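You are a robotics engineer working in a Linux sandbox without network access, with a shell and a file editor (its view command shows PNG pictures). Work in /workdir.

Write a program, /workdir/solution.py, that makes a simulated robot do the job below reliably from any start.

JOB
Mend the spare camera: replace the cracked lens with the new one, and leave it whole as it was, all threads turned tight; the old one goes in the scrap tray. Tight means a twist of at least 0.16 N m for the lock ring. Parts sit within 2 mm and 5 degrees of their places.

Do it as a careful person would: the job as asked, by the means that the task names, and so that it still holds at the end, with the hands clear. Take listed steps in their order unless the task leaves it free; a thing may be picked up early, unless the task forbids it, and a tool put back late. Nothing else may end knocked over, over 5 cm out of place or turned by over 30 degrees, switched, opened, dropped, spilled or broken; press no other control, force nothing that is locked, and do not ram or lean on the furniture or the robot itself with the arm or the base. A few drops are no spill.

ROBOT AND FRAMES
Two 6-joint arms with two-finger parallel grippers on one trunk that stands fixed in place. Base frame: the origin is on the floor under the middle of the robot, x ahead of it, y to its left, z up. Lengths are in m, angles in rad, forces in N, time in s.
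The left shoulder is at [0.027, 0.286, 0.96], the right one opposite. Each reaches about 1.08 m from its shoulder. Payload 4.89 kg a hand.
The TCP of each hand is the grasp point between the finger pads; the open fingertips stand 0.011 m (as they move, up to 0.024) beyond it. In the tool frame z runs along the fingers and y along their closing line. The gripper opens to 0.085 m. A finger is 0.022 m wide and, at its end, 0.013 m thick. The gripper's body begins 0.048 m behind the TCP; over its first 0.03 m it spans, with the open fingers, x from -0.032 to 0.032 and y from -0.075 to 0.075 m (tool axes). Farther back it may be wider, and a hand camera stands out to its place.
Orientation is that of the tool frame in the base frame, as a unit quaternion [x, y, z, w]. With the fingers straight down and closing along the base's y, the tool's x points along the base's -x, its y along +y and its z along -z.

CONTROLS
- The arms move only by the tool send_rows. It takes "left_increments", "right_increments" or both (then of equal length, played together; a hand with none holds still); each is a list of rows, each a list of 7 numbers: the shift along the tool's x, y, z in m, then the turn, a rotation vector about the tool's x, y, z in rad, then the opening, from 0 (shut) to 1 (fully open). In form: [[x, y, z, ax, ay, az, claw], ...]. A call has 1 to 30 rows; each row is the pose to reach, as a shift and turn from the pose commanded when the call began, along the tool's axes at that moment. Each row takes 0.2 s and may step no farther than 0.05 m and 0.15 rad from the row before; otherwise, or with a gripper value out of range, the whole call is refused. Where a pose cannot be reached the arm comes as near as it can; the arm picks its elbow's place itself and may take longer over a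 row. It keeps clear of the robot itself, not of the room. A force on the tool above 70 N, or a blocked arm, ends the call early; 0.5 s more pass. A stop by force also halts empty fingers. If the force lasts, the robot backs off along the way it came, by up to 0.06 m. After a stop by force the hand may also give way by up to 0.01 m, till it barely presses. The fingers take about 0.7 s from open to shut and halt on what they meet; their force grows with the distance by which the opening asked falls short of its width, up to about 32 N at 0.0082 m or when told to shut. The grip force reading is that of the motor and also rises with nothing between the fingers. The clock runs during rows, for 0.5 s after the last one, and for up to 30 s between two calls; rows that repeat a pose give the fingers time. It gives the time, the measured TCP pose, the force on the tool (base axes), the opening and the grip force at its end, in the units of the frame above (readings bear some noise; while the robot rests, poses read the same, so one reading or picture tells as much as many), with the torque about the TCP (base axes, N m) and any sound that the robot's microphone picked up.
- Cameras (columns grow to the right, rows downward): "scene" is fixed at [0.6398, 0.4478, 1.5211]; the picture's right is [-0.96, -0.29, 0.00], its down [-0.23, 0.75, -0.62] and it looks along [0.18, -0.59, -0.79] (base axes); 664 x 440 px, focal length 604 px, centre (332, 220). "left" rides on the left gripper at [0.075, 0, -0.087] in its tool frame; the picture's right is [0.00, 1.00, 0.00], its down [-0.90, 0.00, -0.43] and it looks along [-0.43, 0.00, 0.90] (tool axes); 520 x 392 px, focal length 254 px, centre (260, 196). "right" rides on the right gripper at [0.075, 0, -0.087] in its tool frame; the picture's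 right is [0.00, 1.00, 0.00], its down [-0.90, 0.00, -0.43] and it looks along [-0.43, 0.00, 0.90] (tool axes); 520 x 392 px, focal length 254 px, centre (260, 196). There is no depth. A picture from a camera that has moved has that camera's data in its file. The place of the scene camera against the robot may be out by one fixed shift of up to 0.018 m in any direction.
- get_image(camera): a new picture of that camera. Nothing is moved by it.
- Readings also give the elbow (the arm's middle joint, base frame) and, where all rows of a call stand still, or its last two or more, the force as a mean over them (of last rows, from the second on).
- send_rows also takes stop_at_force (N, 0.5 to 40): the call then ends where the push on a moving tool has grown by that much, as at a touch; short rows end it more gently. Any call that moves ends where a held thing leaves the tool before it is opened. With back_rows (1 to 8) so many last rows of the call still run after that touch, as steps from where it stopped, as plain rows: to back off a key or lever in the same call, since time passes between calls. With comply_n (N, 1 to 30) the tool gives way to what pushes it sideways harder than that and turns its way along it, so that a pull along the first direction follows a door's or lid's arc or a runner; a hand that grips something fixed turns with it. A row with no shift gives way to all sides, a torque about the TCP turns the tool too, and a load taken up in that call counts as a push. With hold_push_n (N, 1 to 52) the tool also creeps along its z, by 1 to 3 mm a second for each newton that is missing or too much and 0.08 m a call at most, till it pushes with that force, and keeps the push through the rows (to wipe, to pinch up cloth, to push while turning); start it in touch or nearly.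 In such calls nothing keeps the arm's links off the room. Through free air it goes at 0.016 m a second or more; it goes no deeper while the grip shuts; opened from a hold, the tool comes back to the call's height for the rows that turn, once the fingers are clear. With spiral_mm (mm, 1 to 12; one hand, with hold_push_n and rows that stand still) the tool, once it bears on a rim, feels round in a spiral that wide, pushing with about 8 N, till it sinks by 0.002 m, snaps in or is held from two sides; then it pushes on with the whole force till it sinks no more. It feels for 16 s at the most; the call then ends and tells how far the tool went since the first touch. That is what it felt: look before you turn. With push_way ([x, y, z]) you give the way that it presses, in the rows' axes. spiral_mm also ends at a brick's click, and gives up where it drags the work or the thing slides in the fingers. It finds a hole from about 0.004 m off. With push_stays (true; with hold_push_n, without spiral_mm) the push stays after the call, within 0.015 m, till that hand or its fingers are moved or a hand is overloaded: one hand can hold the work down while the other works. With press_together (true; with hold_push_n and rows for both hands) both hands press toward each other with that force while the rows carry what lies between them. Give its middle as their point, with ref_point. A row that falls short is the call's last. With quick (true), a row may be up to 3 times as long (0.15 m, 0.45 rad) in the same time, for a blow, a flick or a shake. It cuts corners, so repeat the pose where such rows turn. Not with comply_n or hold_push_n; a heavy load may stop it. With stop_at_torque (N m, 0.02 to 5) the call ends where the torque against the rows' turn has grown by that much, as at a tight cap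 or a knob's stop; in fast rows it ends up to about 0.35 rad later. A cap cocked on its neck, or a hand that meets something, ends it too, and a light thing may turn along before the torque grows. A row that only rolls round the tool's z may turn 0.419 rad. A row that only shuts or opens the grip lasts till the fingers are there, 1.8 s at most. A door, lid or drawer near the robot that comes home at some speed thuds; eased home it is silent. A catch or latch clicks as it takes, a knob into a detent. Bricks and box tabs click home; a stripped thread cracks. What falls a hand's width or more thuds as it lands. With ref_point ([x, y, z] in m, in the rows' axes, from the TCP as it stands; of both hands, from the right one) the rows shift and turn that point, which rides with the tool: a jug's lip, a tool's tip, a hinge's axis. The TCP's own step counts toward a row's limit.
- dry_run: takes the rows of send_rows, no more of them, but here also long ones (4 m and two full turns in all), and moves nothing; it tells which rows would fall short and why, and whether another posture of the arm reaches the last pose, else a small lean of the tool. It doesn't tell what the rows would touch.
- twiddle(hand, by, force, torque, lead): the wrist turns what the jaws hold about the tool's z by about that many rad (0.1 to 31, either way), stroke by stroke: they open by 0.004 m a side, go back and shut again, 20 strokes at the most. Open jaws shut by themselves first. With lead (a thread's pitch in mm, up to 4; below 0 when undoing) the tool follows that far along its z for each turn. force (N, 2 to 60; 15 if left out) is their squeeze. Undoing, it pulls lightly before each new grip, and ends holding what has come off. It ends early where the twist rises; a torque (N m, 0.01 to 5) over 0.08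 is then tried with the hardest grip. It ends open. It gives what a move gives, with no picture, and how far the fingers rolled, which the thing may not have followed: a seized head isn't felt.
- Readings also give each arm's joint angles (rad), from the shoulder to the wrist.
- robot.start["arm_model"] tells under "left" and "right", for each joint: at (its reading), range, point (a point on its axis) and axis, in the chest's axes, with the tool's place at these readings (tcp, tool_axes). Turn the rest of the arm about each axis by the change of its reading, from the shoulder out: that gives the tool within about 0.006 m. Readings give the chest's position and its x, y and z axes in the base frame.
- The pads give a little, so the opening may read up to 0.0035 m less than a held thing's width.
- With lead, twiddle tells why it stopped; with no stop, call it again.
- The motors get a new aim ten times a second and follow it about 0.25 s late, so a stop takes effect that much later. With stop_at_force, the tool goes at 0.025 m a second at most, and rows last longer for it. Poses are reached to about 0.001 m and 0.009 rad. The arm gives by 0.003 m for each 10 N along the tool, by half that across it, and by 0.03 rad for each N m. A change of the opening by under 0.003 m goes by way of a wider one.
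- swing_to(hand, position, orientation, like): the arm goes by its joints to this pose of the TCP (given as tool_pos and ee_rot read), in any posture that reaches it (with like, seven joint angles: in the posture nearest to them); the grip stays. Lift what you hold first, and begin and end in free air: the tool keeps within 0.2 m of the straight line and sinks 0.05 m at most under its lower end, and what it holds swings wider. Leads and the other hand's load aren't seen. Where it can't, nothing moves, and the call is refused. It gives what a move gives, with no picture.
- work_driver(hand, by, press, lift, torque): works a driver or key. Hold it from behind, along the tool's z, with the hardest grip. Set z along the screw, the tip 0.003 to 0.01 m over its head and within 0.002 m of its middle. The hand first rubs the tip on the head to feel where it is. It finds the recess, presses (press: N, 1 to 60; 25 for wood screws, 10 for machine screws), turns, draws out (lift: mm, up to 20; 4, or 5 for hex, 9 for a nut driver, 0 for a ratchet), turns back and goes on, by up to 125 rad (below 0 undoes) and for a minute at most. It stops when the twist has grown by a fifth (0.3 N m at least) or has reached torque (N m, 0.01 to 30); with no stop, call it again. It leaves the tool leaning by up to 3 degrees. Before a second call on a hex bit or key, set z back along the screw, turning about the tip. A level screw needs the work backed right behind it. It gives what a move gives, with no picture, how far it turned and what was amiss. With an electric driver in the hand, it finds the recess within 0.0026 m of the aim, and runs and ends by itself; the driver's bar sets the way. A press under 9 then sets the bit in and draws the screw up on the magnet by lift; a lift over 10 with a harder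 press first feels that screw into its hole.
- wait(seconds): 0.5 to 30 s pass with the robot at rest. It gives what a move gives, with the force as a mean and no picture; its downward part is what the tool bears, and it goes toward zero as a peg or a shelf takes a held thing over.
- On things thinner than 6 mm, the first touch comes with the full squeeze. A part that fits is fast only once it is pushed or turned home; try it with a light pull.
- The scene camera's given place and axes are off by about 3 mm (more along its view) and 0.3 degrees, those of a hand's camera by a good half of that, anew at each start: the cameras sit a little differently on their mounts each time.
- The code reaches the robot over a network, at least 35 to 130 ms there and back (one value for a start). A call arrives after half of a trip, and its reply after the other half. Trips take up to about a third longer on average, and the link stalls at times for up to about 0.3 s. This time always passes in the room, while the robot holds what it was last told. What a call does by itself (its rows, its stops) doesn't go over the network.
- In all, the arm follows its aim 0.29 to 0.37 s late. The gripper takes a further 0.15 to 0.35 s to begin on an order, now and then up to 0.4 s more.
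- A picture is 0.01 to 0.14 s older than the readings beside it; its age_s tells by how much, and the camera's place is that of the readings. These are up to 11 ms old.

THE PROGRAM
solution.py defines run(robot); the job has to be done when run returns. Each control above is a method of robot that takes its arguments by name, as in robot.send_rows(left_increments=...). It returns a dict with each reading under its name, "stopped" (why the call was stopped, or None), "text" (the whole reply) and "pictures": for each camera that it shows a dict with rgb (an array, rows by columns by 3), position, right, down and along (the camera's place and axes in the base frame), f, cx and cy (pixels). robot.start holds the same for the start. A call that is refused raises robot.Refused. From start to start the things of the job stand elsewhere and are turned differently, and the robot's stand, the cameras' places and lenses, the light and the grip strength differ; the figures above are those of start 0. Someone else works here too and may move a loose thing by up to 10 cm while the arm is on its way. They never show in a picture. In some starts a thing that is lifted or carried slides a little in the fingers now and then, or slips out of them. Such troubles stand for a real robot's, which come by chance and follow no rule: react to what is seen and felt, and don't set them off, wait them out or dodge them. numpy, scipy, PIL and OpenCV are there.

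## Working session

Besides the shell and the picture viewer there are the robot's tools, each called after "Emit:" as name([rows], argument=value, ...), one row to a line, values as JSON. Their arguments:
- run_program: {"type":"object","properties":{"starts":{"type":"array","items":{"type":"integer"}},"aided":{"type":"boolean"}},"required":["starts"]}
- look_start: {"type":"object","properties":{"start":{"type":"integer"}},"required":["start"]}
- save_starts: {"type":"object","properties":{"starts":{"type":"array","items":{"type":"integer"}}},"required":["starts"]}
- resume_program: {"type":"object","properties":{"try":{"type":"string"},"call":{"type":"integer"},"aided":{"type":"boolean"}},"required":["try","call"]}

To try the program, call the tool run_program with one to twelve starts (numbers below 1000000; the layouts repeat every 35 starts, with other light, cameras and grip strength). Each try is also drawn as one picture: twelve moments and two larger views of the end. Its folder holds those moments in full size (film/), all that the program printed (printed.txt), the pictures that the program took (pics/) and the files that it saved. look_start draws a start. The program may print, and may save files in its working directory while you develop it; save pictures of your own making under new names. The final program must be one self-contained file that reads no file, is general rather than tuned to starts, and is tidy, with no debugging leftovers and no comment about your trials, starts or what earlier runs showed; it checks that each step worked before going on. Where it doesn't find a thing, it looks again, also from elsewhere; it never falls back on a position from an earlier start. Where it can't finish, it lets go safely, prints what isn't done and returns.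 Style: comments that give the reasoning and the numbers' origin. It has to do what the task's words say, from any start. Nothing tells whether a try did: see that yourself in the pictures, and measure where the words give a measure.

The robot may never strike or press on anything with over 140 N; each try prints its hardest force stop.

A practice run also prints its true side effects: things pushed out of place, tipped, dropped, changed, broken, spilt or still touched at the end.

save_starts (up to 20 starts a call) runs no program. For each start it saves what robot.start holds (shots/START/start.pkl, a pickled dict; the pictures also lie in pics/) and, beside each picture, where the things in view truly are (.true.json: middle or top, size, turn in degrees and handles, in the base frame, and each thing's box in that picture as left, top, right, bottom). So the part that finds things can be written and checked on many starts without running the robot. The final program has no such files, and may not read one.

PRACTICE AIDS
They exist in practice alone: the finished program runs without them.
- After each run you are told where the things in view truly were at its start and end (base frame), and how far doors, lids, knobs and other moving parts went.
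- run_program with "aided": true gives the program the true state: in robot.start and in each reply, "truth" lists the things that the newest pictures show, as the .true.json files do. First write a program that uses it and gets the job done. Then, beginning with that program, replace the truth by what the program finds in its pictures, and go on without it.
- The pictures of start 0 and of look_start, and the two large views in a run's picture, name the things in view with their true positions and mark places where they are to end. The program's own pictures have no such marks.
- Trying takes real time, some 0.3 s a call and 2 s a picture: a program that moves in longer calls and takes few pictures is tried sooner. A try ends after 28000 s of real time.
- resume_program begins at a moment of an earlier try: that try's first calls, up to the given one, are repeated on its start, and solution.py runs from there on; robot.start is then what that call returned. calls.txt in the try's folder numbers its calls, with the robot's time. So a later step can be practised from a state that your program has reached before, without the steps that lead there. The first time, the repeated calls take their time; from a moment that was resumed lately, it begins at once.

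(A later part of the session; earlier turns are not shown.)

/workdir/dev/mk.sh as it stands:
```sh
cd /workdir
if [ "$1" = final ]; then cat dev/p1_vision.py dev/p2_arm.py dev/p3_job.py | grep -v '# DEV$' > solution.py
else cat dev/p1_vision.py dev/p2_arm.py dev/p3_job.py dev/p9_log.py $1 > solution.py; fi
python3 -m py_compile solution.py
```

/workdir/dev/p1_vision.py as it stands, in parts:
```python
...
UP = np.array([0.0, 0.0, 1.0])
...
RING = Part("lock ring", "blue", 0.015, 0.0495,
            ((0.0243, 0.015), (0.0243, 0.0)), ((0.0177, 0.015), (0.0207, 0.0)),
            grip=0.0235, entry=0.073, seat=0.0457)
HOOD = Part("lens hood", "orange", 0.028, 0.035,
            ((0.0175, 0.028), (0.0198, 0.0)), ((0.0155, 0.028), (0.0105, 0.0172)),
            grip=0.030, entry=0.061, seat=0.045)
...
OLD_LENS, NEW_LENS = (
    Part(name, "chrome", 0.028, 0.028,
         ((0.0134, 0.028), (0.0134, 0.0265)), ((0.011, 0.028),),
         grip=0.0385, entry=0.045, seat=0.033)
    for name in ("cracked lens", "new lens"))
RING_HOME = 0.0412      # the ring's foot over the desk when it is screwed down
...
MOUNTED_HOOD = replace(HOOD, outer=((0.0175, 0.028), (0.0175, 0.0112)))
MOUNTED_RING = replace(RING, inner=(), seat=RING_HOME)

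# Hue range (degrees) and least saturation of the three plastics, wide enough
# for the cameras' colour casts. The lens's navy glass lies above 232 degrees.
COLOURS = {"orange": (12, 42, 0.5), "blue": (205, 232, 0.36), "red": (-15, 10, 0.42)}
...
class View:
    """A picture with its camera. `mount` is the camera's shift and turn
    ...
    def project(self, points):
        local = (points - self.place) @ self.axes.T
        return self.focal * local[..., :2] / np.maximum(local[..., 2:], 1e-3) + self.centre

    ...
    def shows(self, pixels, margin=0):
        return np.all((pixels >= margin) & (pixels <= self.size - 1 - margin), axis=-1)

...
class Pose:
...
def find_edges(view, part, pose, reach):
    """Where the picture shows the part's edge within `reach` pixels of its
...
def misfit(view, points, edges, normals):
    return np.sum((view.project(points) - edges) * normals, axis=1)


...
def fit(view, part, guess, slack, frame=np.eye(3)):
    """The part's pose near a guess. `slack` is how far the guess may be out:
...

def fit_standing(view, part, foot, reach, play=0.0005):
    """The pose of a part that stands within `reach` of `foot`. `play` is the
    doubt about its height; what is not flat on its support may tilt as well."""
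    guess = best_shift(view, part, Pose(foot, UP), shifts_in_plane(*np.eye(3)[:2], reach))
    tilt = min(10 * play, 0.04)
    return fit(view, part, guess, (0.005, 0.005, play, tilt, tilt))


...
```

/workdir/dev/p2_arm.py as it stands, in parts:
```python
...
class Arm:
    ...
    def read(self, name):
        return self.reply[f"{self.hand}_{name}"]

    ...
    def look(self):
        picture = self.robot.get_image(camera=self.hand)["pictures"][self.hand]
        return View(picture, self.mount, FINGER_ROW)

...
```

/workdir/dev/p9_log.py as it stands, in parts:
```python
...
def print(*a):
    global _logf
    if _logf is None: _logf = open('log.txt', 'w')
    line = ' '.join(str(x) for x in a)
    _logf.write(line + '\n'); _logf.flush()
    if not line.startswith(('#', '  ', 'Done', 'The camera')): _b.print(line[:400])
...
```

```bash
cd /workdir && head -c 29000 dev/p3_job.py
```

```text
# --------------------------------------------------------------------------
# The job
# --------------------------------------------------------------------------

TRAVEL = 0.110          # TCP over the desk: a held ring clears the hood by 13 mm
FINGER_REACH = 0.024    # the fingertips past the TCP, at most
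FINGER_GAP = 0.009      # between an open finger and the part
LEAST_SPARE_REACH = 0.005
RING_LEAD = 0.16        # tilt that puts one side of the ring's lip 3 mm below its middle
TIGHT = 0.32            # N m, twice what the job asks, as the readings scatter by 0.03
ATTEMPTS = 8


def apart(first, second):
    """The level distance between points."""
    return np.linalg.norm((first - second)[..., :2], axis=-1)


class Job:
    def __init__(self, robot):
        self.robot = robot
        self.arms = [Arm(robot, hand) for hand in ("right", "left")]
        self.arm = self.arms[0]     # the arm that works on the camera
        self.base = None            # the spare camera's axis, at desk height
        self.tray = None
        self.untouched = {RING, HOOD, OLD_LENS}     # still as they were on the camera
        self.places = {}            # part -> where its foot was last
        self.parking = {}           # part -> free stances (foot, yaw) on the desk

    @property
    def desk(self):
        return self.base[2]

    def over(self, point, height):
        return np.array([point[0], point[1], self.desk + height])

    # ---- getting about ----

    def rise(self, arm):
        if self.base is not None and arm.aim[2] < self.desk + TRAVEL - 0.002:
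            arm.go_to_height(self.desk + TRAVEL, step=0.01)

    def stand_by(self, arm):
        """Back in front of its own shoulder, out of the other arm's way."""
        if not arm.standing_by:
            self.rise(arm)
            arm.standing_by = arm.go(arm.shoulder + [0.42, -0.06 * arm.side, 0.10], 0.0, 0.0)

    def travel(self, arm, tcp, yaw, lean, rest=0):
        """Up, across and down, clear of the camera and of all that lies on the desk."""
        for other in self.arms:
            if other is not arm:
                self.stand_by(other)
        arm.standing_by = False
        self.rise(arm)
        level = self.desk + TRAVEL
        there = arm.go([*tcp[:2], max(tcp[2], level)], yaw, lean, step=CARRY if arm.held else FAST,
                       rest=rest if tcp[2] >= level else 0)
        if there and tcp[2] < level:
            there = arm.go(tcp, step=0.01, guard=2 * TOUCH, rest=rest)
        return there

    def look_at(self, arm, point, distance):
        self.rise(arm)
        if not arm.held:
            arm.opening = FULL_OPENING
        self.travel(arm, *arm.vantage(point, distance), rest=1)
        return arm.look()

    def scene(self):
        for arm in self.arms:
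            self.stand_by(arm)
        return View(self.robot.get_image(camera="scene")["pictures"]["scene"])

    def survey(self, arm, first=None):
        """Views of the desk, each taken only when asked for: a close one of
        `first`, then five round the camera, then the scene camera's."""
        if first is not None:
            yield self.look_at(arm, first, 0.25)
        inward = unit((arm.shoulder - self.base) * [1, 1, 0])
        sideways = np.cross(UP, inward)
        for shift in (0 * inward, 0.12 * inward, 0.18 * sideways, -0.18 * sideways, -0.10 * inward):
            yield self.look_at(arm, self.base + shift, 0.30)
        yield self.scene()

    # ---- finding the camera ----

    def far_views(self):
        """Sets of views that may show the spare camera: the first pictures, then
        new ones with the arms out of the way, then from the hands leaning out."""
        yield [View(picture) for picture in self.robot.start["pictures"].values()]
        yield [self.scene()] + [arm.look() for arm in self.arms]
        for yaw in (0.5, 0.0):
            for arm in self.arms:
                arm.standing_by = False
                arm.go(arm.shoulder + [0.55, -0.20 * arm.side, 0.12], -arm.side * yaw, 0.45, rest=1)
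            yield [arm.look() for arm in self.arms]

    def find_camera(self):
        for views in self.far_views():
            self.base = rough_base(views)
            if self.base is not None:
                self.choose_arm(views)
                if self.measure_camera(views):
                    return
        raise Unfinished("the spare camera was not found")

    def choose_arm(self, views):
        """The arm that reaches the camera best; if both do with ease, the one nearer the new lens."""
        lenses = [spot for view in views for spot in lens_spots(view, self.base, self.desk, 0.3)]

        def fitness(arm):
            spare = arm.spare_reach(self.over(self.base, TRAVEL))
            to_lens = arm.spare_reach(self.over(lenses[0], TRAVEL)) if lenses else spare
            return min(spare, 0.03) + 0.1 * to_lens

        self.arm = max(self.arms, key=fitness)

    def measure_camera(self, far_views):
        """Find the camera's axis to a few tenths of a millimetre; False if it is not there."""
        arm = self.arm
        for distance in (0.28, 0.20):
            view = self.look_at(arm, self.over(self.base, 0.06), distance)
            if sight_camera(view) is None:
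                return False
            self.base = rough_base([*far_views, view])
        hood = fit_standing(view, MOUNTED_HOOD, self.over(self.base, HOOD.seat), 0.02, 0.015)
        self.base = hood.foot - UP * HOOD.seat
        # One leaning view settles the height; the turned ones the axis.
        bearing = arm.bearing(self.base)
        slanted = self.over(self.base, 0.06) - tool_turn(bearing, 0.5).apply([0, 0, 0.075])
        arm.go(slanted, bearing, 0.5, rest=2)
        views = [view, arm.look()]
        for yaw in (1.8, 0.0, -1.8):
            arm.go(self.over(self.base, TRAVEL), yaw, 0.0, rest=2)
            views.append(arm.look())
        self.base, mount, quality = calibrate(views, self.base)
        print(f"  camera at {self.base.round(4)}, {arm.hand} arm, fit {quality:.2f}, mount {(mount * 1e3).round(1)}")  # DEV
        if quality < 0.45:
            return False
        arm.mount = mount
        return True

    # ---- finding the loose things ----

    def find_tray(self):
        """Returns the view that shows it."""
        for view in self.survey(self.arm, self.tray and self.tray.middle):
            tray = sight_tray(view, self.desk)
            if tray:
                self.tray = tray
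                return view
        raise Unfinished("the scrap tray was not found")

    def candidates(self, view, part):
        """Rough feet of what may be that part. One that has slipped may also
        stand on the camera's housing, on its seat, or on the rim above that."""
        spots = []
        for height, reach in ((0.0, 0.40), (BODY_TOP, 0.05), (part.seat, 0.015), (part.entry, 0.03)):
            if part.colour == "chrome":
                found = lens_spots(view, self.base, self.desk + height, reach)
            else:
                found = coloured_spots(view, part, self.desk + height)
            spots += [spot for spot in found
                      if (0.0 if height else 0.04) <= apart(spot, self.base) < 1.4 * reach]
        if part is NEW_LENS and OLD_LENS in self.places:
            spots = [spot for spot in spots if apart(spot, self.places[OLD_LENS]) > 0.015]
        return spots

    def fit_loose(self, view, part, foot, reach):
        """The part's pose near that foot, on whatever it stands on."""
        if self.tray and self.tray.contains(foot) and foot[2] < self.desk + TRAY_FLOOR:
            foot = self.over(foot, TRAY_FLOOR)
        on_desk = foot[2] < self.desk + 0.002
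        shape = MOUNTED_RING if part is RING and apart(foot, self.base) < 0.012 else part
        return fit_standing(view, shape, foot, reach, 0.0005 if on_desk else 0.004)

    def locate(self, arm, part):
        """The part's pose, and the close view that shows it."""
        for view in self.survey(arm, self.places.get(part)):
            for spot in self.candidates(view, part)[:4]:
                close = view
                off_middle = np.linalg.norm(view.project(spot) - [view.centre[0], VANTAGE_ROW])
                if np.linalg.norm(view.place - spot) > 0.27 or off_middle > 35:
                    close = self.look_at(arm, spot, 0.25)
                poses = [self.fit_loose(close, part, other, 0.012)
                         for other in self.candidates(close, part) if apart(other, spot) < 0.04]
                print("  poses", part.name, [(pose.foot.round(4).tolist(), round(float(pose.quality), 2)) for pose in poses])  # DEV
                for pose in sorted(poses, key=lambda pose: -pose.quality):
                    if pose.quality > 0.55 and (part.colour != "chrome"
                                                or is_cracked(close, pose) == (part is OLD_LENS)):
                        self.places[part] = pose.foot
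                        return pose, close
        raise Unfinished(f"the {part.name} was not found")

    def sits_on_camera(self, part):
        """Whether the part is on its seat, as seen from above. Such a picture tells
        its height to 0.6 mm; a cocked lens or an unscrewed ring is 3 mm or more too high."""
        self.travel(self.arm, self.over(self.base, TRAVEL), 0.0, 0.0, rest=2)
        seat = self.over(self.base, part.seat)
        pose = fit(self.arm.look(), part, Pose(seat, UP), (0.0005, 0.0005, 0.004, 0.03, 0.03))
        print("  on camera", part.name, ((pose.foot - seat) * 1e3).round(1), round(pose.tilt, 3), round(pose.quality, 2))  # DEV
        if pose.quality < 0.45 or abs(pose.foot[2] - seat[2]) > 0.0022 or apart(pose.foot, seat) > 0.003:
            return False
        self.places[part] = np.append(pose.foot[:2], seat[2])
        return True

    # ---- choosing how to hold ----

    def least_lean(self, arm, point, yaw=None):
        """The least lean that lets the arm travel over that point."""
        yaw = arm.bearing(point) if yaw is None else yaw
        for lean in np.arange(0, 0.8, 0.025):
            if arm.spare_reach(self.over(point, TRAVEL), yaw, lean) > LEAST_SPARE_REACH:
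                return lean
        return np.inf

    def best_stance(self, arm, part, foot, desk_map, blocked=()):
        """The yaw and lean that leave the fingers most room and lean the least,
        away from the yaws at which they have met something."""
        out = part.width / 2 + FINGER_GAP
        # A finger is 22 mm wide; its links, higher up, stand out by 30 mm more.
        prints = np.array([[x, side * (out + y), 0] for side in (-1, 1)
                           for x in (-0.011, 0.011) for y in (0.003, 0.013, 0.03)])
        # The hand's body is 0.15 m across and must pass the camera's hood.
        body = [[0, y, 0] for y in (-0.075, -0.05, -0.025, 0.025, 0.05, 0.075)]
        stances = []
        for yaw in np.arange(-1.5, 1.51, 0.15):
            lean = self.least_lean(arm, foot, yaw)
            turn = Rotation.from_euler("z", yaw)
            cramp = np.clip(0.01 - desk_map.room_at(foot + turn.apply(prints)), 0, None).mean()
            passing = np.clip(0.05 - apart(foot + turn.apply(body), self.base), 0, None).max()
            cost = (3 * lean + 0.1 * abs(yaw) + 100 * cramp + 30 * passing
                    + sum(np.cos(yaw - other) ** 8 for other in blocked))
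            stances.append((cost, yaw, lean))
        cost, yaw, lean = min(stances)
        if not np.isfinite(cost):
            raise Unfinished(f"the {part.name} is out of reach")
        return yaw, lean

    def plan_parking(self, part):
        """Choose three stances on bare desk, near the camera and well away from other things."""
        desk_map = DeskMap(islice(self.survey(self.arm), 2), self.base, 0.26)
        points = desk_map.grid[::3, ::3].reshape(-1, 3)
        room, distance = desk_map.room_at(points), apart(points, self.base)
        stances = []
        for i in np.argsort(distance + 4 * np.clip(0.07 - room, 0, None)):
            if (room[i] > part.width / 2 + 0.012 and distance[i] > 0.09
                    and all(apart(points[i], other) > 0.05 for other, _ in stances)
                    and self.arm.spare_reach(self.over(points[i], TRAVEL)) > 0.015):
                stances.append((points[i], self.best_stance(self.arm, part, points[i], desk_map)[0]))
                if len(stances) == 3:
                    break
        if not stances:
            raise Unfinished(f"there is no free place on the desk for the {part.name}")
        self.parking[part] = stances

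    # ---- picking up ----

    def pick(self, arm, part, lean=0.0):
        """Take the part from wherever it is, with at least that lean, and lift it."""
        blocked = []
        for _ in range(ATTEMPTS):
            if part in self.untouched:
                self.untouched.remove(part)
                foot = self.places[part] = self.over(self.base, RING_HOME if part is RING else part.seat)
                view = None
            else:
                pose, view = self.locate(arm, part)
                foot = pose.foot
            if apart(foot, self.base) > 0.004 or foot[2] > self.desk + part.seat + 0.005:
                self.grasp_loose(arm, part, foot, view, lean, blocked)
            elif part is RING:
                self.unscrew_ring(foot[2] - self.desk)
            else:
                self.grasp_seated(arm, part, lean)
            if arm.held:
                self.lift(arm)
                return
        raise Unfinished(f"the {part.name} could not be picked up")

    def grasp_loose(self, arm, part, foot, view, least_lean, blocked):
        """Someone may move the part meanwhile, so look again from just above it
        and once more before the fingers shut."""
        own_outline = np.vstack([foot + CIRCLE * part.outer[-1][0] + UP * height
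                                 for height in (0, part.height)])
        desk_map = DeskMap([view], self.over(foot, 0.0), 0.11, own_outline)
        yaw, lean = self.best_stance(arm, part, foot, desk_map, blocked)
        # A leaning fingertip reaches lower with its corner.
        lean = max(lean, least_lean)
        grip = UP * (part.grip + 0.005 * lean)
        arm.opening = part.width + 2 * FINGER_GAP
        self.travel(arm, foot + UP * (part.height + FINGER_REACH + 0.008), yaw, lean, rest=1)
        pose = self.fit_loose(arm.look(), part, foot, 0.005)
        if pose.quality < 0.45:
            return
        arm.go(pose.foot + grip, step=0.003, guard=TOUCH)
        if np.linalg.norm(arm.tcp - pose.foot - grip) > 0.005:
            blocked.append(yaw)
            return
        pose = self.fit_loose(arm.look(), part, pose.foot, 0.004)
        if pose.quality > 0.45 and apart(pose.foot, arm.tcp) < 0.004 and arm.grasp(part):
            if pose.foot[2] < self.desk + 0.002:
                self.parking.setdefault(part, [(self.over(pose.foot, 0.0), yaw)])

    def grasp_seated(self, arm, part, lean):
        arm.opening = part.width + 2 * FINGER_GAP
        grip = self.over(self.base, part.seat + part.grip + 0.005 * lean)
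        self.travel(arm, grip + UP * 0.012, arm.bearing(self.base) if lean else 0.0, lean)
        if arm.go(grip, step=SLOW, guard=TOUCH):
            arm.grasp(part)

    def reach_round_ring(self, foot_height):
        arm = self.arm
        arm.opening = RING.width + 2 * 0.007
        grip = self.over(self.base, foot_height + RING.grip - 0.001)
        self.travel(arm, grip + UP * 0.010, 0.0, 0.0)
        return arm.go(grip, step=0.0015, guard=2 * TOUCH)

    def unscrew_ring(self, foot_height):
        """The thread is three turns long, and a call does about two and a half."""
        arm = self.arm
        if self.reach_round_ring(foot_height):
            for torque in (0.6, 0.6, 0.9):
                if "come off" in arm.twiddle(-31, torque)[1]:
                    arm.held, arm.opening = RING, 0.0
                    return

    def lift(self, arm):
        """Straight up. Off the camera it goes slowly, and the part should come freely."""
        if apart(arm.aim, self.base) > 0.05:
            self.rise(arm)
            return
        for _ in range(3):
            if arm.go_to_height(self.desk + TRAVEL, step=0.003, guard=12):
                return
        raise Unfinished(f"the {arm.held.name} sticks on the camera")

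    # ---- putting down ----

    def held_pose(self, arm):
        """Where the held part is now, since it may have slid in the fingers.
        The pads keep it centred between them and leave the other ways free."""
        part, view = arm.held, arm.look()
        closing = arm.turn.apply([0, 1, 0])
        frame = np.array([np.cross(closing, UP), closing, UP])
        guess = Pose(arm.tcp - UP * part.grip, UP)
        starts = guess, best_shift(view, part, guess, shifts_in_plane(frame[0], UP, 0.014))
        pose = max((fit(view, part, start, (0.004, 0.0005, 0.004, 0.01, 0.08), frame) for start in starts),
                   key=lambda pose: pose.quality)
        print("  held", part.name, ((pose.foot - guess.foot) @ frame.T * 1e3).round(1), (pose.axis @ frame.T).round(3), round(pose.quality, 2))  # DEV
        return pose if pose.quality > 0.4 else guess

    def put_down(self, arm, spot, yaw, gap=0.007):
        """Lower the held part till it stands at `spot`, and let go. False, with
        the part still held, if it meets something else or nothing."""
        part = arm.held
        self.travel(arm, self.over(spot, TRAVEL), yaw, arm.lean, rest=1)
        goal = spot + arm.tcp - self.held_pose(arm).foot
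        if (arm.go(goal + UP * 0.012, step=BRISK, guard=TOUCH)
                and arm.go(goal - UP * 0.012, step=SLOW, guard=TOUCH)):
            return False
        # An early touch may only mean that the part has slid down since the last look.
        if arm.tcp[2] > goal[2] + 0.005 and self.held_pose(arm).foot[2] > spot[2] + 0.009:
            return False
        self.places[part] = spot
        arm.release(gap)
        self.rise(arm)
        return True

    def set_aside(self, arm):
        part = arm.held
        if part not in self.parking:
            self.plan_parking(part)
        if not any(self.put_down(arm, spot, yaw) for spot, yaw in self.parking[part]):
            raise Unfinished(f"the {part.name} could not be set down")

    def put_in_tray(self, arm):
        """The fingers open along the tray's length, as far as the reach allows."""
        middle = self.tray.middle
        yaws = [yaw for yaw in np.arange(-1.6, 1.61, 0.1)
                if self.least_lean(arm, middle, yaw) <= arm.lean + 0.01] or [arm.bearing(middle)]
        yaw = min(yaws, key=lambda yaw: abs(np.cos(yaw - self.tray.bearing)))
        return self.put_down(arm, middle + UP * TRAY_FLOOR, yaw, gap=0.004)

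    def ease_over_hood(self, arm, ring):
        """Work the held ring's lip over the hood's top; True if it went.

        The lip clears the hood by 0.4 mm, less than the arm's error, and a level
        ring only drags the loose hood about. So the ring leads with its near side,
        which dips past the hood's rim, and slides forward. That side gathers the
        hood into the middle of the hole, and the ring sinks as it is levelled.
        """
        level, way = arm.lean, heading(arm.yaw)
        lip = arm.turn.inv().apply(ring.foot + ring.axis * RING_LIP - arm.tcp)
        top = self.places[HOOD] + UP * HOOD.height

        def tcp_for(lip_place, lean):
            return lip_place - tool_turn(arm.yaw, lean).apply(lip)

        def lip_now():
            return arm.aim + arm.aim_turn.apply(lip)

        lean, start = level + RING_LEAD, top - 0.0015 * way
        arm.go(tcp_for(start + UP * 0.006, lean), lean=lean, step=0.003, guard=TOUCH)
        arm.go(tcp_for(start - UP * 0.0055, lean), lean=lean, step=0.001, guard=2)
        for stroke in range(6):
            print("  lip", stroke, round((top[2] - lip_now()[2]) * 1e3, 1))  # DEV
            if lip_now()[2] < top[2] - 0.0045:
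                return arm.go(tcp_for(lip_now(), level), lean=level, step=0.0007)
            # The hood gives way by up to 3 mm; then it pushes back.
            gathered = -way @ arm.read("ft_force") > 4
            if gathered or stroke >= 3:
                lean = max(level, lean - RING_LEAD / 2)
            arm.slide(tcp_for(lip_now() + (0.0 if gathered or stroke > 3 else 0.002) * way, lean), lean)
        arm.go(tcp_for(lip_now() + UP * 0.004, level), lean=level, step=SLOW)
        return False

    def seat(self, arm):
        """Lower the held part onto the camera and let go. False, with the part
        still held, if it will not go or needs a better grip."""
        part = arm.held
        yaw = arm.bearing(self.base) if arm.lean > 0.02 else 0.0
        self.travel(arm, self.over(self.base, TRAVEL), yaw, arm.lean, rest=1)
        pose = self.held_pose(arm)
        offset = pose.foot - arm.tcp
        covered = offset[2] + part.height + FINGER_REACH
        if pose.tilt > 0.08 or covered < 0.009 or np.linalg.norm(offset[:2]) > 0.007:
            return False
        goal = self.over(self.base, part.seat) - offset
        if part is not RING:
            arm.go(goal + UP * (part.entry - part.seat + 0.005), step=BRISK, guard=TOUCH)
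        elif self.ease_over_hood(arm, pose):
            arm.go([*goal[:2], arm.aim[2]], step=0.0007)
        else:
            return False
        for _ in range(2):
            arm.go_to_height(goal[2] - 0.004, step=0.0012, guard=TOUCH)
            print("  above seat", round((arm.tcp[2] - goal[2]) * 1e3, 1))  # DEV
            if arm.tcp[2] < goal[2] + 0.0015:
                break
            arm.feel_in()
        if arm.tcp[2] > goal[2] + 0.0015:
            # Either it is stuck, or it has slid in the fingers and is home.
            pose = self.held_pose(arm)
            if pose.tilt > 0.08 or pose.foot[2] > self.desk + part.seat + 0.004:
                return False
        self.places[part] = self.over(self.base, part.seat)
        arm.release()
        return True

    def carry(self, arm, part, deliver=None, lean=0.0):
        """Pick the part up and deliver it; if that fails, or without `deliver`, stand
        it on the desk. False if it slipped out. The caller checks where it ended up."""
        try:
            self.pick(arm, part, lean)
            if not (deliver and deliver(arm)):
                self.lift(arm)
                self.set_aside(arm)
            return True
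        except Dropped:
            print(f"The {part.name} slipped out of the fingers.")
            self.places[part] = self.over(arm.tcp, 0.0)
            self.robot.wait(seconds=2)      # till it has stopped rolling
            return False

    # ---- the steps ----

    def find_things(self):
        """Nothing is taken apart before all that the job needs has been seen."""
        self.find_camera()
        self.find_tray()
        self.locate(self.arm, NEW_LENS)

    def take_off(self, part):
        for _ in range(ATTEMPTS):
            self.plan_parking(part)
            if self.carry(self.arm, part):
                if self.fit_loose(self.arm.look(), part, self.places[part], 0.006).quality > 0.45:
                    return
        raise Unfinished(f"the {part.name} could not be set aside")

    def scrap_old_lens(self):
        for _ in range(ATTEMPTS):
            view = self.find_tray()
            if OLD_LENS not in self.untouched and self.tray.holds_lens(view):
                return
            points = self.places.get(OLD_LENS, self.base), self.tray.middle
            leans = {arm: max(self.least_lean(arm, point) for point in points) for arm in self.arms}
            # The other arm takes over only if it saves a good deal of lean.
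            arm = min(self.arms, key=lambda arm: leans[arm] + 0.2 * (arm is not self.arm))
            if not np.isfinite(leans[arm]):
                raise Unfinished("the scrap tray is out of reach")
            self.carry(arm, OLD_LENS, self.put_in_tray, leans[arm])
        raise Unfinished("the cracked lens could not be put in the tray")

    def put_on(self, part):
        shape = replace(MOUNTED_RING, seat=RING.seat) if part is RING else part
        for _ in range(ATTEMPTS):
            self.carry(self.arm, part, self.seat)
            if self.sits_on_camera(shape):
                return
            if part is RING and not self.sits_on_camera(HOOD):
                self.places[HOOD] = self.over(self.base, HOOD.seat)
        raise Unfinished(f"the {part.name} does not go on")

    def tighten_ring(self):
        """Tight is the twist reached with the ring all the way down. One that binds
        higher up, or turns on and on, is not on its thread: off, and on again."""
        for _ in range(3):
            rolled, reason = 0.0, ""
            if self.reach_round_ring(RING.seat):
                # The thread takes about 19 rad; 12 more allow for its start.
                while rolled < 30 and "torque asked for" not in reason:
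                    turned, reason = self.arm.twiddle(31 - rolled, TIGHT)
                    rolled += max(turned, 3.0)
            if self.sits_on_camera(MOUNTED_RING) and "torque asked for" in reason:
                return
            self.put_on(RING)
        raise Unfinished("the lock ring does not turn tight")

    def steps(self):
        return [("find the camera, the tray and the new lens", self.find_things),
                ("take off the lock ring", lambda: self.take_off(RING)),
                ("take off the hood", lambda: self.take_off(HOOD)),
                ("put the cracked lens in the tray", self.scrap_old_lens),
                ("put in the new lens", lambda: self.put_on(NEW_LENS)),
                ("put the hood back", lambda: self.put_on(HOOD)),
                ("put the lock ring back", lambda: self.put_on(RING)),
                ("tighten the lock ring", self.tighten_ring),
                ("see that the cracked lens is still in the tray", self.scrap_old_lens)]

    def leave(self):
        """Set down what is still held, and take the hands away."""
        for arm in self.arms:
            try:
                if arm.held:
                    self.lift(arm)
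                    self.set_aside(arm)
            except Unfinished:
                arm.go_to_height(self.desk + FINGER_REACH, step=BRISK, guard=TOUCH)
                arm.release()
            except Dropped:
                print("A part slipped out of the fingers.")
            self.stand_by(arm)


def run(robot):
    job = Job(robot)
    steps = job.steps()
    try:
        while steps:
            steps[0][1]()
            print("Done:", steps.pop(0)[0])
    except (Unfinished, robot.Refused) as trouble:
        print(f"Stopped: {trouble}. Not done: " + "; ".join(name for name, _ in steps))
    job.leave()
```

```bash
cd /workdir && tail -c +29001 dev/p3_job.py
```

```text
(no output)
```

```bash
cd /workdir && ls runs | tail -8 && for s in 3 6 10; do echo "== $s"; grep -v '^#' runs/020_start$s/log.txt | cut -c1-200; done
```

```text
019_start5
019_start9
020_start10
020_start13
020_start3
020_start30
020_start4
020_start6
== 3
  camera at [ 0.8797 -0.0903  0.7497], right arm, fit 0.84, mount [-0.1  1.   1.8  1.9 -1.6  0.7]
  poses new lens [([0.8234, -0.2047, 0.7561], 0.94)]
Done: find the camera, the tray and the new lens
  held lock ring [ 0.5 -0.2 -1.6] [-0.011  0.012  1.   ] 0.94
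Done: take off the lock ring
  held lens hood [-0.4 -0.1 -0.6] [ 0.01  -0.001  1.   ] 0.86
Done: take off the hood
  held cracked lens [ 0.3 -0.3 -2.3] [ 0.008 -0.001  1.   ] 0.84
Done: put the cracked lens in the tray
  poses new lens [([0.8233, -0.2048, 0.7554], 0.98)]
  held new lens [ 3.1 -0.  -3.3] [-0.012 -0.006  1.   ] 0.88
  above seat 10.2
  above seat -0.2
  on camera new lens [-1.3 -0.2  2.1] 0.006 0.92
Done: put in the new lens
  poses lens hood [([0.7942, 0.0221, 0.7497], 1.0)]
  held lens hood [ 0.5  0.1 -0.6] [0.005 0.005 1.   ] 0.84
  above seat -0.9
  on camera lens hood [ 0.2 -0.6 -0.6] 0.014 0.98
Done: put the hood back
  poses lock ring [([0.9245, -0.2182, 0.7521], 0.98)]
  held lock ring [ 1.4 -0.2 -2. ] [-0.003  0.002  1.   ] 0.81
  lip 0 1.9
  lip 1 2.1
  lip 2 6.1
  above seat -0.6
  on camera lock ring [ 0.1 -0.   0.4] 0.016 0.69
Done: put the lock ring back
  on camera lock ring [-0.2 -0.1  0.2] 0.013 0.64
Done: tighten the lock ring
Done: see that the cracked lens is still in the tray
== 6
  camera at [ 0.88   -0.1404  0.7498], right arm, fit 0.83, mount [0.7 0.7 1.5 3.1 0.5 1.8]
  poses new lens [([0.9248, -0.2352, 0.7555], 0.9)]
Done: find the camera, the tray and the new lens
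  held lock ring [ 0.1  0.1 -2.9] [-0.008  0.008  1.   ] 0.99
Done: take off the lock ring
  held lens hood [ 0.4 -0.2  0. ] [-0.006 -0.008  1.   ] 0.82
Done: take off the hood
  held cracked lens [-0.5 -0.3  0.1] [ 0.024 -0.007  1.   ] 0.76
Done: put the cracked lens in the tray
  poses new lens [([0.9244, -0.2355, 0.7575], 0.91)]
  held new lens [ 2.5 -0.2 -3.9] [-0.014  0.002  1.   ] 0.9
  above seat 9.9
  above seat -0.2
  on camera new lens [-0.4 -0.3  1.6] 0.009 0.85
Done: put in the new lens
  poses lens hood [([0.7935, -0.0279, 0.7512], 1.0)]
  held lens hood [-1.4  0.1 -1.9] [-0.009  0.001  1.   ] 0.87
  above seat 14.3
  above seat -1.8
  on camera lens hood [-0.5  0.2 -0.7] 0.004 1.0
Done: put the hood back
  poses lock ring [([0.8414, -0.2677, 0.7506], 0.99)]
  held lock ring [ 0.2 -0.1 -1.6] [-0.004  0.     1.   ] 0.86
  lip 0 0.4
  lip 1 0.7
  lip 2 0.3
  lip 3 1.9
  lip 4 6.7
  above seat -0.9
  on camera lock ring [ 0.2 -0.1 -0. ] 0.009 0.68
Done: put the lock ring back
  on camera lock ring [ 0.1 -0.2 -0. ] 0.014 0.66
Done: tighten the lock ring
Done: see that the cracked lens is still in the tray
== 10
  camera at [ 0.8302 -0.0399  0.75  ], right arm, fit 0.85, mount [-0.7  0.7 -1.3  5.3 -1.6  0.6]
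  poses new lens [([0.8871, -0.249, 0.7559], 1.0)]
Done: find the camera, the tray and the new lens
  held lock ring [ 1.1  0.2 -1.2] [-0.013  0.023  1.   ] 0.99
Done: take off the lock ring
  held lens hood [ 0.   0.1 -1.4] [0.011 0.003 1.   ] 0.83
Done: take off the hood
  held cracked lens [-2.  -0.3  2.6] [-0.019 -0.001  1.   ] 0.92
Done: put the cracked lens in the tray
  poses new lens [([0.8871, -0.2493, 0.7557], 1.0)]
  held new lens [ 2.7  0.4 -2.1] [-0.011  0.001  1.   ] 0.89
  above seat 10.1
  above seat -1.1
  on camera new lens [-0.2 -0.2  1.7] 0.013 0.92
Done: put in the new lens
  poses lens hood [([0.7432, 0.0724, 0.7495], 1.0)]
  held lens hood [1.3 0.1 0.7] [ 0.014 -0.001  1.   ] 0.84
  above seat -0.6
  on camera lens hood [ 0.6 -0.1 -0.6] 0.016 1.0
Done: put the hood back
  poses lock ring [([0.8211, -0.1675, 0.7524], 0.97)]
  held lock ring [ 0.6  0.5 -2.4] [ 0.006 -0.002  1.   ] 0.86
  lip 0 1.1
  lip 1 1.2
  lip 2 6.8
  above seat -1.2
  on camera lock ring [ 0.  -0.   0.2] 0.014 0.68
Done: put the lock ring back
  on camera lock ring [-0.  -0.1  0.1] 0.024 0.65
Done: tighten the lock ring
Done: see that the cracked lens is still in the tray
```

```bash
cd /workdir && cat dev/held_stats.py; ls dev dev/old; grep -n "0.011" dev/old/*.py | head; grep "pic" runs/020_start3/log.txt | cut -c1-220; ls runs/020_start3/pics | head -50
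```

```text
import re, glob, sys, json, numpy as np, dataclasses
from PIL import Image
exec(open('dev/p1_vision.py').read())
def load(png):
    d = json.load(open(png[:-4] + '.json')); d['rgb'] = np.array(Image.open(png).convert('RGB')); return d
cases = []
for f in sorted(glob.glob('runs/015_*/log.txt')):
    L = open(f).read().split('\n'); d = f[:-8]
    m = [l for l in L if 'camera at' in l][0]
    mount = np.array([float(x) for x in re.search(r'mount \[(.*)\]', m).group(1).split()]) / 1e3
    for i, l in enumerate(L):
        if l.startswith('  held'):
            name = l.split('[')[0][7:].strip(); k = {'lock ring':'R','lens hood':'H','new lens':'N','cracked lens':'C'}[name]
            t = re.search(k + r'\[([^\]]*)\] t(\d+)', L[i-1])
            if not t or int(t.group(2)) > 1: continue
            n = int(L[i-1].split()[0][1:])
            png = [[p for p in sorted(glob.glob(d + '/pics/*.png')) if '/000_' not in p][sum(' pic ' in x for x in L[:i-1])]]
            cases.append((k, png[0] if png else None, mount, np.array(eval('[' + t.group(1) + ']'))))
print(len(cases), cases[0][1])
def test(k, part):
    E = []
    for kk, png, mount, c in cases:
        if kk != k: continue
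        v = View(load(png), mount); true = Pose(c - UP * part.height / 2, UP)
        a = fit(v, part, true, (0.004, 0.004, 0.004, 0.01, 0.08)); b = fit(v, part, true, (0.004, 0.004, 0.0002, 0.005, 0.005))
        E.append([*(a.foot - true.foot) * 1e3, a.axis[0] * 100, a.quality, *(b.foot - true.foot)[:2] * 1e3, b.quality])
    E = np.array(E); print(k, len(E), 'mean', E.mean(0).round(2), 'sd', E.std(0).round(2))
test('R', RING); test('H', HOOD); test('N', NEW_LENS); test('C', OLD_LENS)
for o, i in ((0.0135, 0.0111), (0.0133, 0.011), (0.0137, 0.0109)):
    p = dataclasses.replace(NEW_LENS, outer=((o, 0.028), (o, 0.027)), inner=((i, 0.028),)); print(o, i); test('N', p)
dev:
base.py
fit0.py
held_stats.py
m.png
mk.sh
mont.py
old
p1_vision.py
p2_arm.py
p3_job.py
p9_log.py
show.sh
t1.py
t10.py
t11.py
t2.py
t3.py
t4.py
t5.py
t6.py
t7.py
t8.py
t9.py
vt1.py

dev/old:
p1_vision.py
p2_arm.py
p3_job.py
dev/old/p1_vision.py:56:         ((0.0134, 0.028), (0.0134, 0.0265)), ((0.011, 0.028),),
dev/old/p1_vision.py:67:                    ((0.0175, 0.028), (0.0175, 0.0112)), HOOD.inner,
dev/old/p3_job.py:202:                           for x in (-0.011, 0.011) for y in (0.003, 0.013, 0.03)])
#3 pic r N[0.825,-0.205,0.764] t0 y8.0 H[0.88,-0.09,0.809] t0 y-90.0 R[0.88,-0.09,0.799] t0 y-90.0 C[0.88,-0.09,0.797] t0 y-90.0 T[0.91,0.08,0.761] t0 y-90.0
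#5 pic r 
#7 pic r 
#9 pic r 
#11 pic r 
#13 pic r 
#15 pic r 
#17 pic r 
#19 pic r 
#21 pic r 
#23 pic r 
#33 pic r R[0.926,-0.219,0.843] t1 y-107.0 rel[0.2,-0.5,-16.3]
#38 pic r R[0.926,-0.218,0.757] t0 y-107.0
#40 pic r 
#42 pic r 
#50 pic r H[0.793,0.022,0.844] t0 y-90.0 rel[-0.1,-0.1,-16.1]
#55 pic r H[0.795,0.023,0.764] t0 y-90.0
#57 pic r 
#64 pic r C[0.906,0.082,0.834] t0 y-87.0 rel[-0.4,-0.3,-26.1]
#70 pic r C[0.906,0.082,0.768] t0 y-87.0
#72 pic r 
#75 pic r 
#77 pic r 
#81 pic r N[0.882,-0.09,0.831] t0 y-1.0 rel[2.7,0.4,-27.3]
#89 pic r N[0.88,-0.09,0.797] t0 y0.0
#91 pic r 
#94 pic r 
#96 pic r 
#100 pic r H[0.881,-0.09,0.845] t0 y-90.0 rel[0.9,0.2,-15.8]
#106 pic r H[0.88,-0.091,0.809] t0 y-90.0
#108 pic r 
#111 pic r 
#113 pic r 
#117 pic r R[0.881,-0.09,0.843] t0 y-99.0 rel[1.3,0.0,-16.8]
#128 pic r H[0.879,-0.09,0.809] t0 y-90.0 R[0.88,-0.09,0.803] t0 y-100.0
#136 pic r H[0.88,-0.09,0.809] t0 y-90.0 R[0.88,-0.09,0.799] t0 y-111.0
#138 pic r 
000_left.json
000_left.png
000_right.json
000_right.png
000_scene.json
000_scene.png
004_right.json
004_right.png
006_right.json
006_right.png
008_right.json
008_right.png
011_right.json
011_right.png
013_right.json
013_right.png
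016_right.json
016_right.png
018_right.json
018_right.png
021_right.json
021_right.png
023_right.json
023_right.png
025_right.json
025_right.png
028_right.json
028_right.png
042_right.json
042_right.png
048_right.json
048_right.png
050_right.json
050_right.png
052_right.json
052_right.png
062_right.json
062_right.png
068_right.json
068_right.png
070_right.json
070_right.png
078_right.json
078_right.png
085_right.json
085_right.png
087_right.json
087_right.png
090_right.json
090_right.png
```

```bash
cd /workdir && cat > dev/cases.py <<'E'
import re, glob, sys, json, numpy as np, dataclasses
from PIL import Image
exec(open('dev/p1_vision.py').read())
def load(png):
    d = json.load(open(png[:-4] + '.json')); d['rgb'] = np.array(Image.open(png).convert('RGB')); return d
def cases(pattern):
    """yield (dir, png, mount, truth dict key->(centre,tilt), held?)"""
    for f in sorted(glob.glob(pattern + '/log.txt')):
        L = open(f).read().split('\n'); d = f[:-8]
        m = [l for l in L if 'camera at' in l]
        if not m: continue
        m = m[0]
        mount = np.array([float(x) for x in re.search(r'mount \[(.*)\]', m).group(1).split()]) / 1e3
        hand = 'r' if 'right arm' in m else 'l'
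        pngs = [p for p in sorted(glob.glob(d + '/pics/*.png')) if '/000_' not in p]
        st = {}; n = 0
        for i, l in enumerate(L):
            if ' pic ' in l:
                for k, c, t in re.findall(r'([NCHRT])\[([^\]]*)\] t(\d+)', l):
                    st[k] = (np.array(eval('[' + c + ']')), int(t))
                if n < len(pngs) and l.split()[2] == hand:
                    yield d, pngs[n], mount, dict(st), L[i+1]
                n += 1
E
cat > dev/rad.py <<'E'
exec(open('dev/cases.py').read())
rows=[]
for d,png,mount,st,nxt in list(cases('runs/020_*'))+list(cases('runs/014_*')):
    if 'N' not in st or st['N'][1]>0: continue
    c=st['N'][0]
    kind = 'desk' if abs(c[2]-0.764)<0.0011 else 'cam' if abs(c[2]-0.797)<0.0011 and 'on camera new' in nxt else 'held' if 'held new' in nxt else None
    if kind is None: continue
    v=View(load(png),mount)
    foot=c-UP*0.014
    top=foot+UP*0.028
    px=v.project(top); dist=np.linalg.norm(top-v.place)
    if dist>0.3 or not v.shows(px,30) or (kind=='desk' and px[1]>215 and dist>0.15): continue
    p=fit(v,NEW_LENS,Pose(foot,UP),(0.003,0.003,1e-6,1e-5,1e-5))
    if p.quality<0.6: continue
    pts,ed,nr,tot=find_edges(v,NEW_LENS,p,2.5)
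    e=-misfit(v,pts,ed,nr)
    r=np.linalg.norm((pts-p.foot)[:,:2],axis=1); h=(pts-p.foot)[:,2]
    o=(r>0.012)&(h>0.027); lo=(r>0.012)&(h<0.027); inn=r<0.012
    q=fit(v,NEW_LENS,Pose(foot,UP),(0.005,0.005,0.0005,0.005,0.005))
    rows.append((kind,dist,np.median(e[o]),np.median(e[lo]) if lo.any() else np.nan,np.median(e[inn]),*((p.foot-foot)[:2]*1e3),*((q.foot-foot)*1e3)))
import collections
g=collections.defaultdict(list)
for r in rows: g[(r[0],round(r[1]/0.03)*0.03)].append(r[1:])
np.set_printoptions(linewidth=200,suppress=True)
for k in sorted(g): a=np.array(g[k]); print(k,len(a),np.nanmean(a,0).round(2),np.nanstd(a,0).round(2))
E
python3 dev/rad.py
```

```text
('cam', 0.15) 6 [ 0.15  0.27  0.59 -0.1  -0.09 -0.15 -0.9  -0.18  1.63] [0.   0.09 0.21 0.09 0.51 0.36 0.49 0.34 0.29]
('desk', 0.12) 6 [ 0.13  0.01 -0.12 -0.17 -0.37  0.15 -0.52  0.16  0.29] [0.   0.17 0.23 0.13 0.38 0.15 0.35 0.33 0.18]
('desk', 0.15) 6 [ 0.15  0.3   0.32 -0.08 -0.34  0.09 -1.02  0.16  1.32] [0.   0.14 0.15 0.11 0.46 0.25 0.49 0.42 0.45]
('desk', 0.18) 5 [ 0.18  0.57  0.78 -0.18  0.42  0.26 -0.02  0.58  3.07] [0.01 0.23 0.54 0.13 0.28 0.5  1.22 1.31 0.5 ]
('desk', 0.21) 13 [ 0.22  0.51  0.46 -0.15 -0.26  0.48 -1.24  1.07  3.55] [0.01 0.35 0.24 0.12 0.25 0.54 0.73 1.11 1.96]
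('desk', 0.24) 9 [ 0.23  0.49  0.43 -0.15 -0.22  0.22 -1.18  0.52  3.9 ] [0.01 0.33 0.4  0.15 0.37 0.55 0.69 1.12 2.53]
('desk', 0.27) 7 [ 0.27  0.46  0.58 -0.15 -0.16  0.6  -0.69  2.47  4.77] [0.01 0.17 0.3  0.13 0.32 0.24 0.82 0.37 1.46]
('desk', 0.3) 15 [ 0.29  0.51  0.41 -0.   -0.66  0.6  -1.26  1.46  2.5 ] [0.   0.16 0.12 0.14 0.41 0.44 0.95 0.42 1.53]
('held', 0.12) 6 [ 0.13 -0.23 -0.2  -0.13 -0.33 -0.09  0.   -0.09 -0.36] [0.   0.12 0.18 0.13 0.32 0.34 0.32 0.34 0.34]
```

```bash
cd /workdir && cat > dev/rad2.py <<'E'
exec(open('dev/cases.py').read())
import collections
g=collections.defaultdict(list); crops=collections.defaultdict(list)
for d,png,mount,st,nxt in list(cases('runs/020_*'))+list(cases('runs/014_*'))+list(cases('runs/015_*')):
    if 'N' not in st or st['N'][1]>1: continue
    c=st['N'][0]
    kind = 'desk' if abs(c[2]-0.764)<0.0011 else 'cam' if abs(c[2]-0.797)<0.0011 and 'on camera new' in nxt else 'held' if 'held new' in nxt else None
    if kind is None: continue
    v=View(load(png),mount)
    foot=c-UP*0.014
    top=foot+UP*0.028
    px=v.project(top); dist=np.linalg.norm(top-v.place)
    if dist>0.16 or not v.shows(px,30): continue
    p=fit(v,NEW_LENS,Pose(foot,UP),(0.003,0.003,1e-6,1e-5,1e-5))
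    if p.quality<0.6: continue
    pts,ed,nr,tot=find_edges(v,NEW_LENS,p,2.5)
    e=-misfit(v,pts,ed,nr)
    r=np.linalg.norm((pts-p.foot)[:,:2],axis=1)
    ang=(np.round(np.degrees(np.arctan2(nr[:,1],nr[:,0]))/45)%8).astype(int)
    for a,ee,rr in zip(ang,e,r): g[(kind,rr>0.012,a)].append(ee)
    x,y=px.astype(int); crops[kind].append(v.rgb[y-45:y+55,x-50:x+50])
for kind in ('desk','cam','held'):
    for o in (True,False):
        print(kind,'outer' if o else 'inner',[round(float(np.median(g[(kind,o,a)])),2) if g[(kind,o,a)] else None for a in range(8)],len(crops[kind]))
im=np.vstack([np.hstack([c for c in crops[k] if c.shape==(100,100,3)][:4]) for k in ('desk','cam','held')])
Image.fromarray(im.astype(np.uint8)).resize((1200,900),Image.BICUBIC).save('dev/m.png')
E
python3 dev/rad2.py
```

```text
desk outer [0.5, 0.34, 0.2, 0.32, 0.62, 0.35, 0.15, 0.24] 35
desk inner [-0.32, -0.2, -0.13, -0.17, -0.27, -0.29, 1.4, -0.31] 35
cam outer [0.33, 0.43, 0.44, 0.51, 0.17, 0.74, 0.6, 0.93] 16
cam inner [-0.21, 0.11, -0.05, 0.1, -0.21, -0.37, 1.41, -0.51] 16
held outer [-0.28, 0.09, 0.03, 0.03, -0.25, 0.17, 0.15, -0.51] 17
held inner [-0.08, -0.11, -0.19, -0.16, -0.11, -0.32, 2.03, -0.29] 17
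```

View /workdir/dev/m.png

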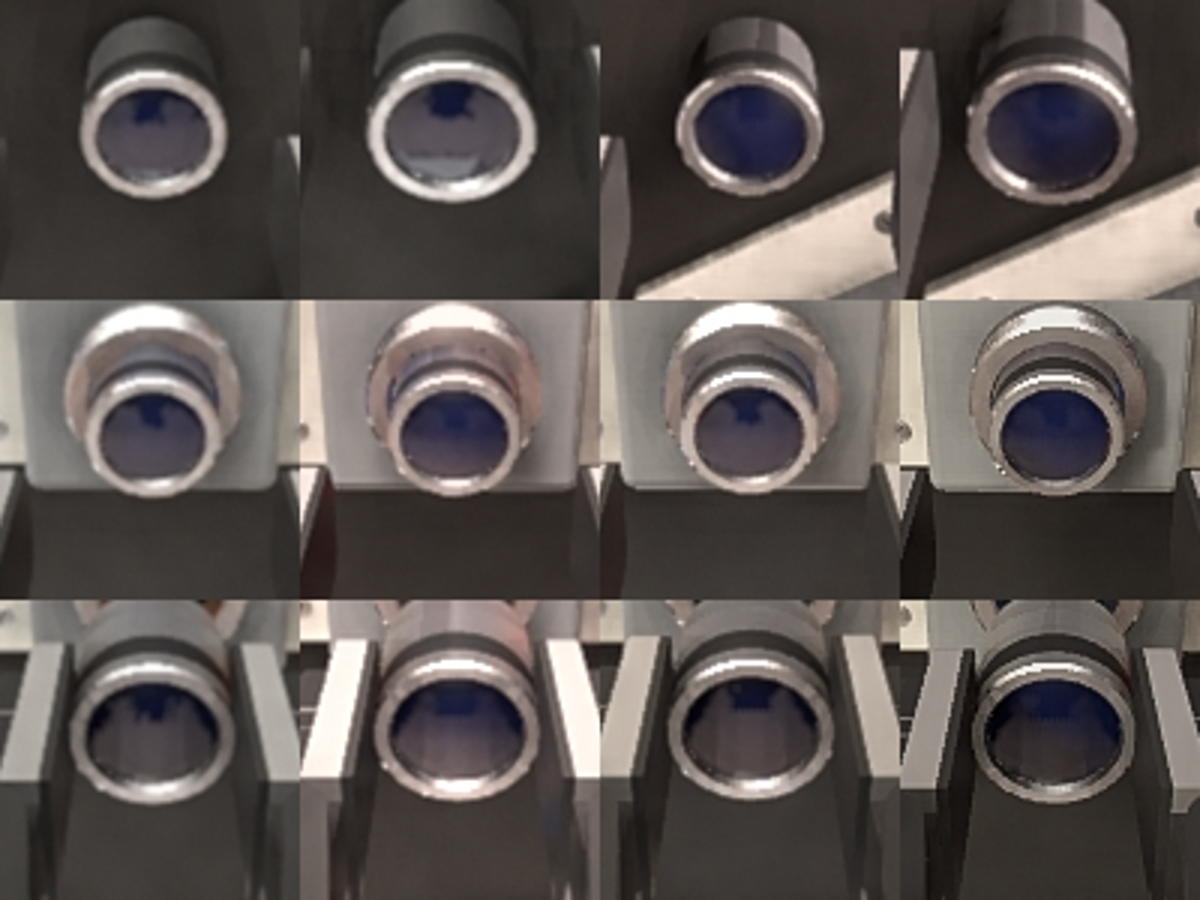

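```bash
cd /workdir && python3 - <<'E'
import re
p='dev/p1_vision.py'; s=open(p).read()
s=s.replace("((0.0134, 0.028), (0.0134, 0.0265)), ((0.011, 0.028),),","((0.0137, 0.028), (0.0137, 0.0265)), ((0.0111, 0.028),),")
s=s.replace("""MOUNTED_RING = replace(RING, inner=(), seat=RING_HOME)
""","""MOUNTED_RING = replace(RING, inner=(), seat=RING_HOME)
# Between the fingers the chrome mirrors the dark pads, and the rim looks narrower.
HELD_LENS = replace(NEW_LENS, outer=((0.0134, 0.028), (0.0134, 0.0265)), inner=((0.011, 0.028),))
""")
s=s.replace("def fit_standing(view, part, foot, reach, play=0.0005):","def fit_standing(view, part, foot, reach, play):")
open(p,'w').write(s)
p='dev/p3_job.py'; s=open(p).read()
s=s.replace("0.0005 if on_desk else 0.004)","0.00005 if on_desk else 0.004)")
s=s.replace("""        part, view = arm.held, arm.look()
        closing""","""        part, view = HELD_LENS if arm.held.colour == "chrome" else arm.held, arm.look()
        closing""")
open(p,'w').write(s)
E
cat > dev/rad3.py <<'E'
exec(open('dev/cases.py').read())
import collections
g=collections.defaultdict(list)
P={'N':NEW_LENS,'H':HOOD,'R':RING}
for d,png,mount,st,nxt in list(cases('runs/020_*'))+list(cases('runs/014_*')):
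  v=None
  for k,part in P.items():
    if k not in st or st[k][1]>0: continue
    c=st[k][0]; foot=c-UP*part.height/2
    kind = 'desk' if abs(foot[2]-0.75)<0.0011 else 'cam' if 'on camera '+part.name in nxt and k!='R' else None
    if kind is None: continue
    if kind=='desk': foot[2]=0.75
    v=v or View(load(png),mount)
    top=foot+UP*part.height
    px=v.project(top); dist=np.linalg.norm(top-v.place)
    if dist>0.3 or not v.shows(px,30) or (px[1]>215 and dist>0.15): continue
    q=fit_standing(v,part,foot,0.004,0.00005) if kind=='desk' else fit(v,part,Pose(foot,UP),(0.0005,0.0005,0.004,0.03,0.03))
    g[(k,kind,dist>0.17)].append((*((q.foot-foot)*1e3),q.tilt,q.quality))
np.set_printoptions(linewidth=200,suppress=True)
for k in sorted(g): a=np.array(g[k]); print(k,len(a),np.nanmean(a,0).round(2),np.nanstd(a,0).round(2),a[:,2].max().round(1),a[:,4].min().round(2))
E
python3 dev/rad3.py
```

```text
('H', 'cam', np.False_) 6 [ 0.49 -0.04 -0.87  0.01  0.99] [0.42 0.2  0.26 0.   0.01] -0.6 0.98
('H', 'desk', np.False_) 14 [ 0.22 -0.18 -0.15  0.    0.94] [0.63 0.41 0.19 0.   0.04] 0.0 0.83
('H', 'desk', np.True_) 20 [ 0.57 -0.4   0.    0.    0.94] [0.54 0.59 0.01 0.   0.08] 0.0 0.72
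('N', 'cam', np.False_) 6 [-0.08 -0.26 -0.12  0.01  0.88] [0.35 0.25 0.39 0.   0.04] 0.2 0.84
('N', 'desk', np.False_) 12 [-0.26  0.11 -0.05  0.    0.89] [0.43 0.2  0.06 0.   0.04] 0.0 0.78
('N', 'desk', np.True_) 49 [-0.24  0.48  0.    0.    0.95] [0.46 0.52 0.01 0.   0.05] 0.0 0.82
('R', 'desk', np.False_) 16 [ 0.31 -0.31 -0.21  0.    0.93] [0.57 0.31 0.26 0.   0.06] 0.0 0.76
('R', 'desk', np.True_) 34 [ 0.23 -0.3   0.    0.    0.93] [0.48 0.72 0.01 0.   0.06] 0.0 0.78
```

```bash
cd /workdir && bash dev/mk.sh
```

```text
(no output)
```

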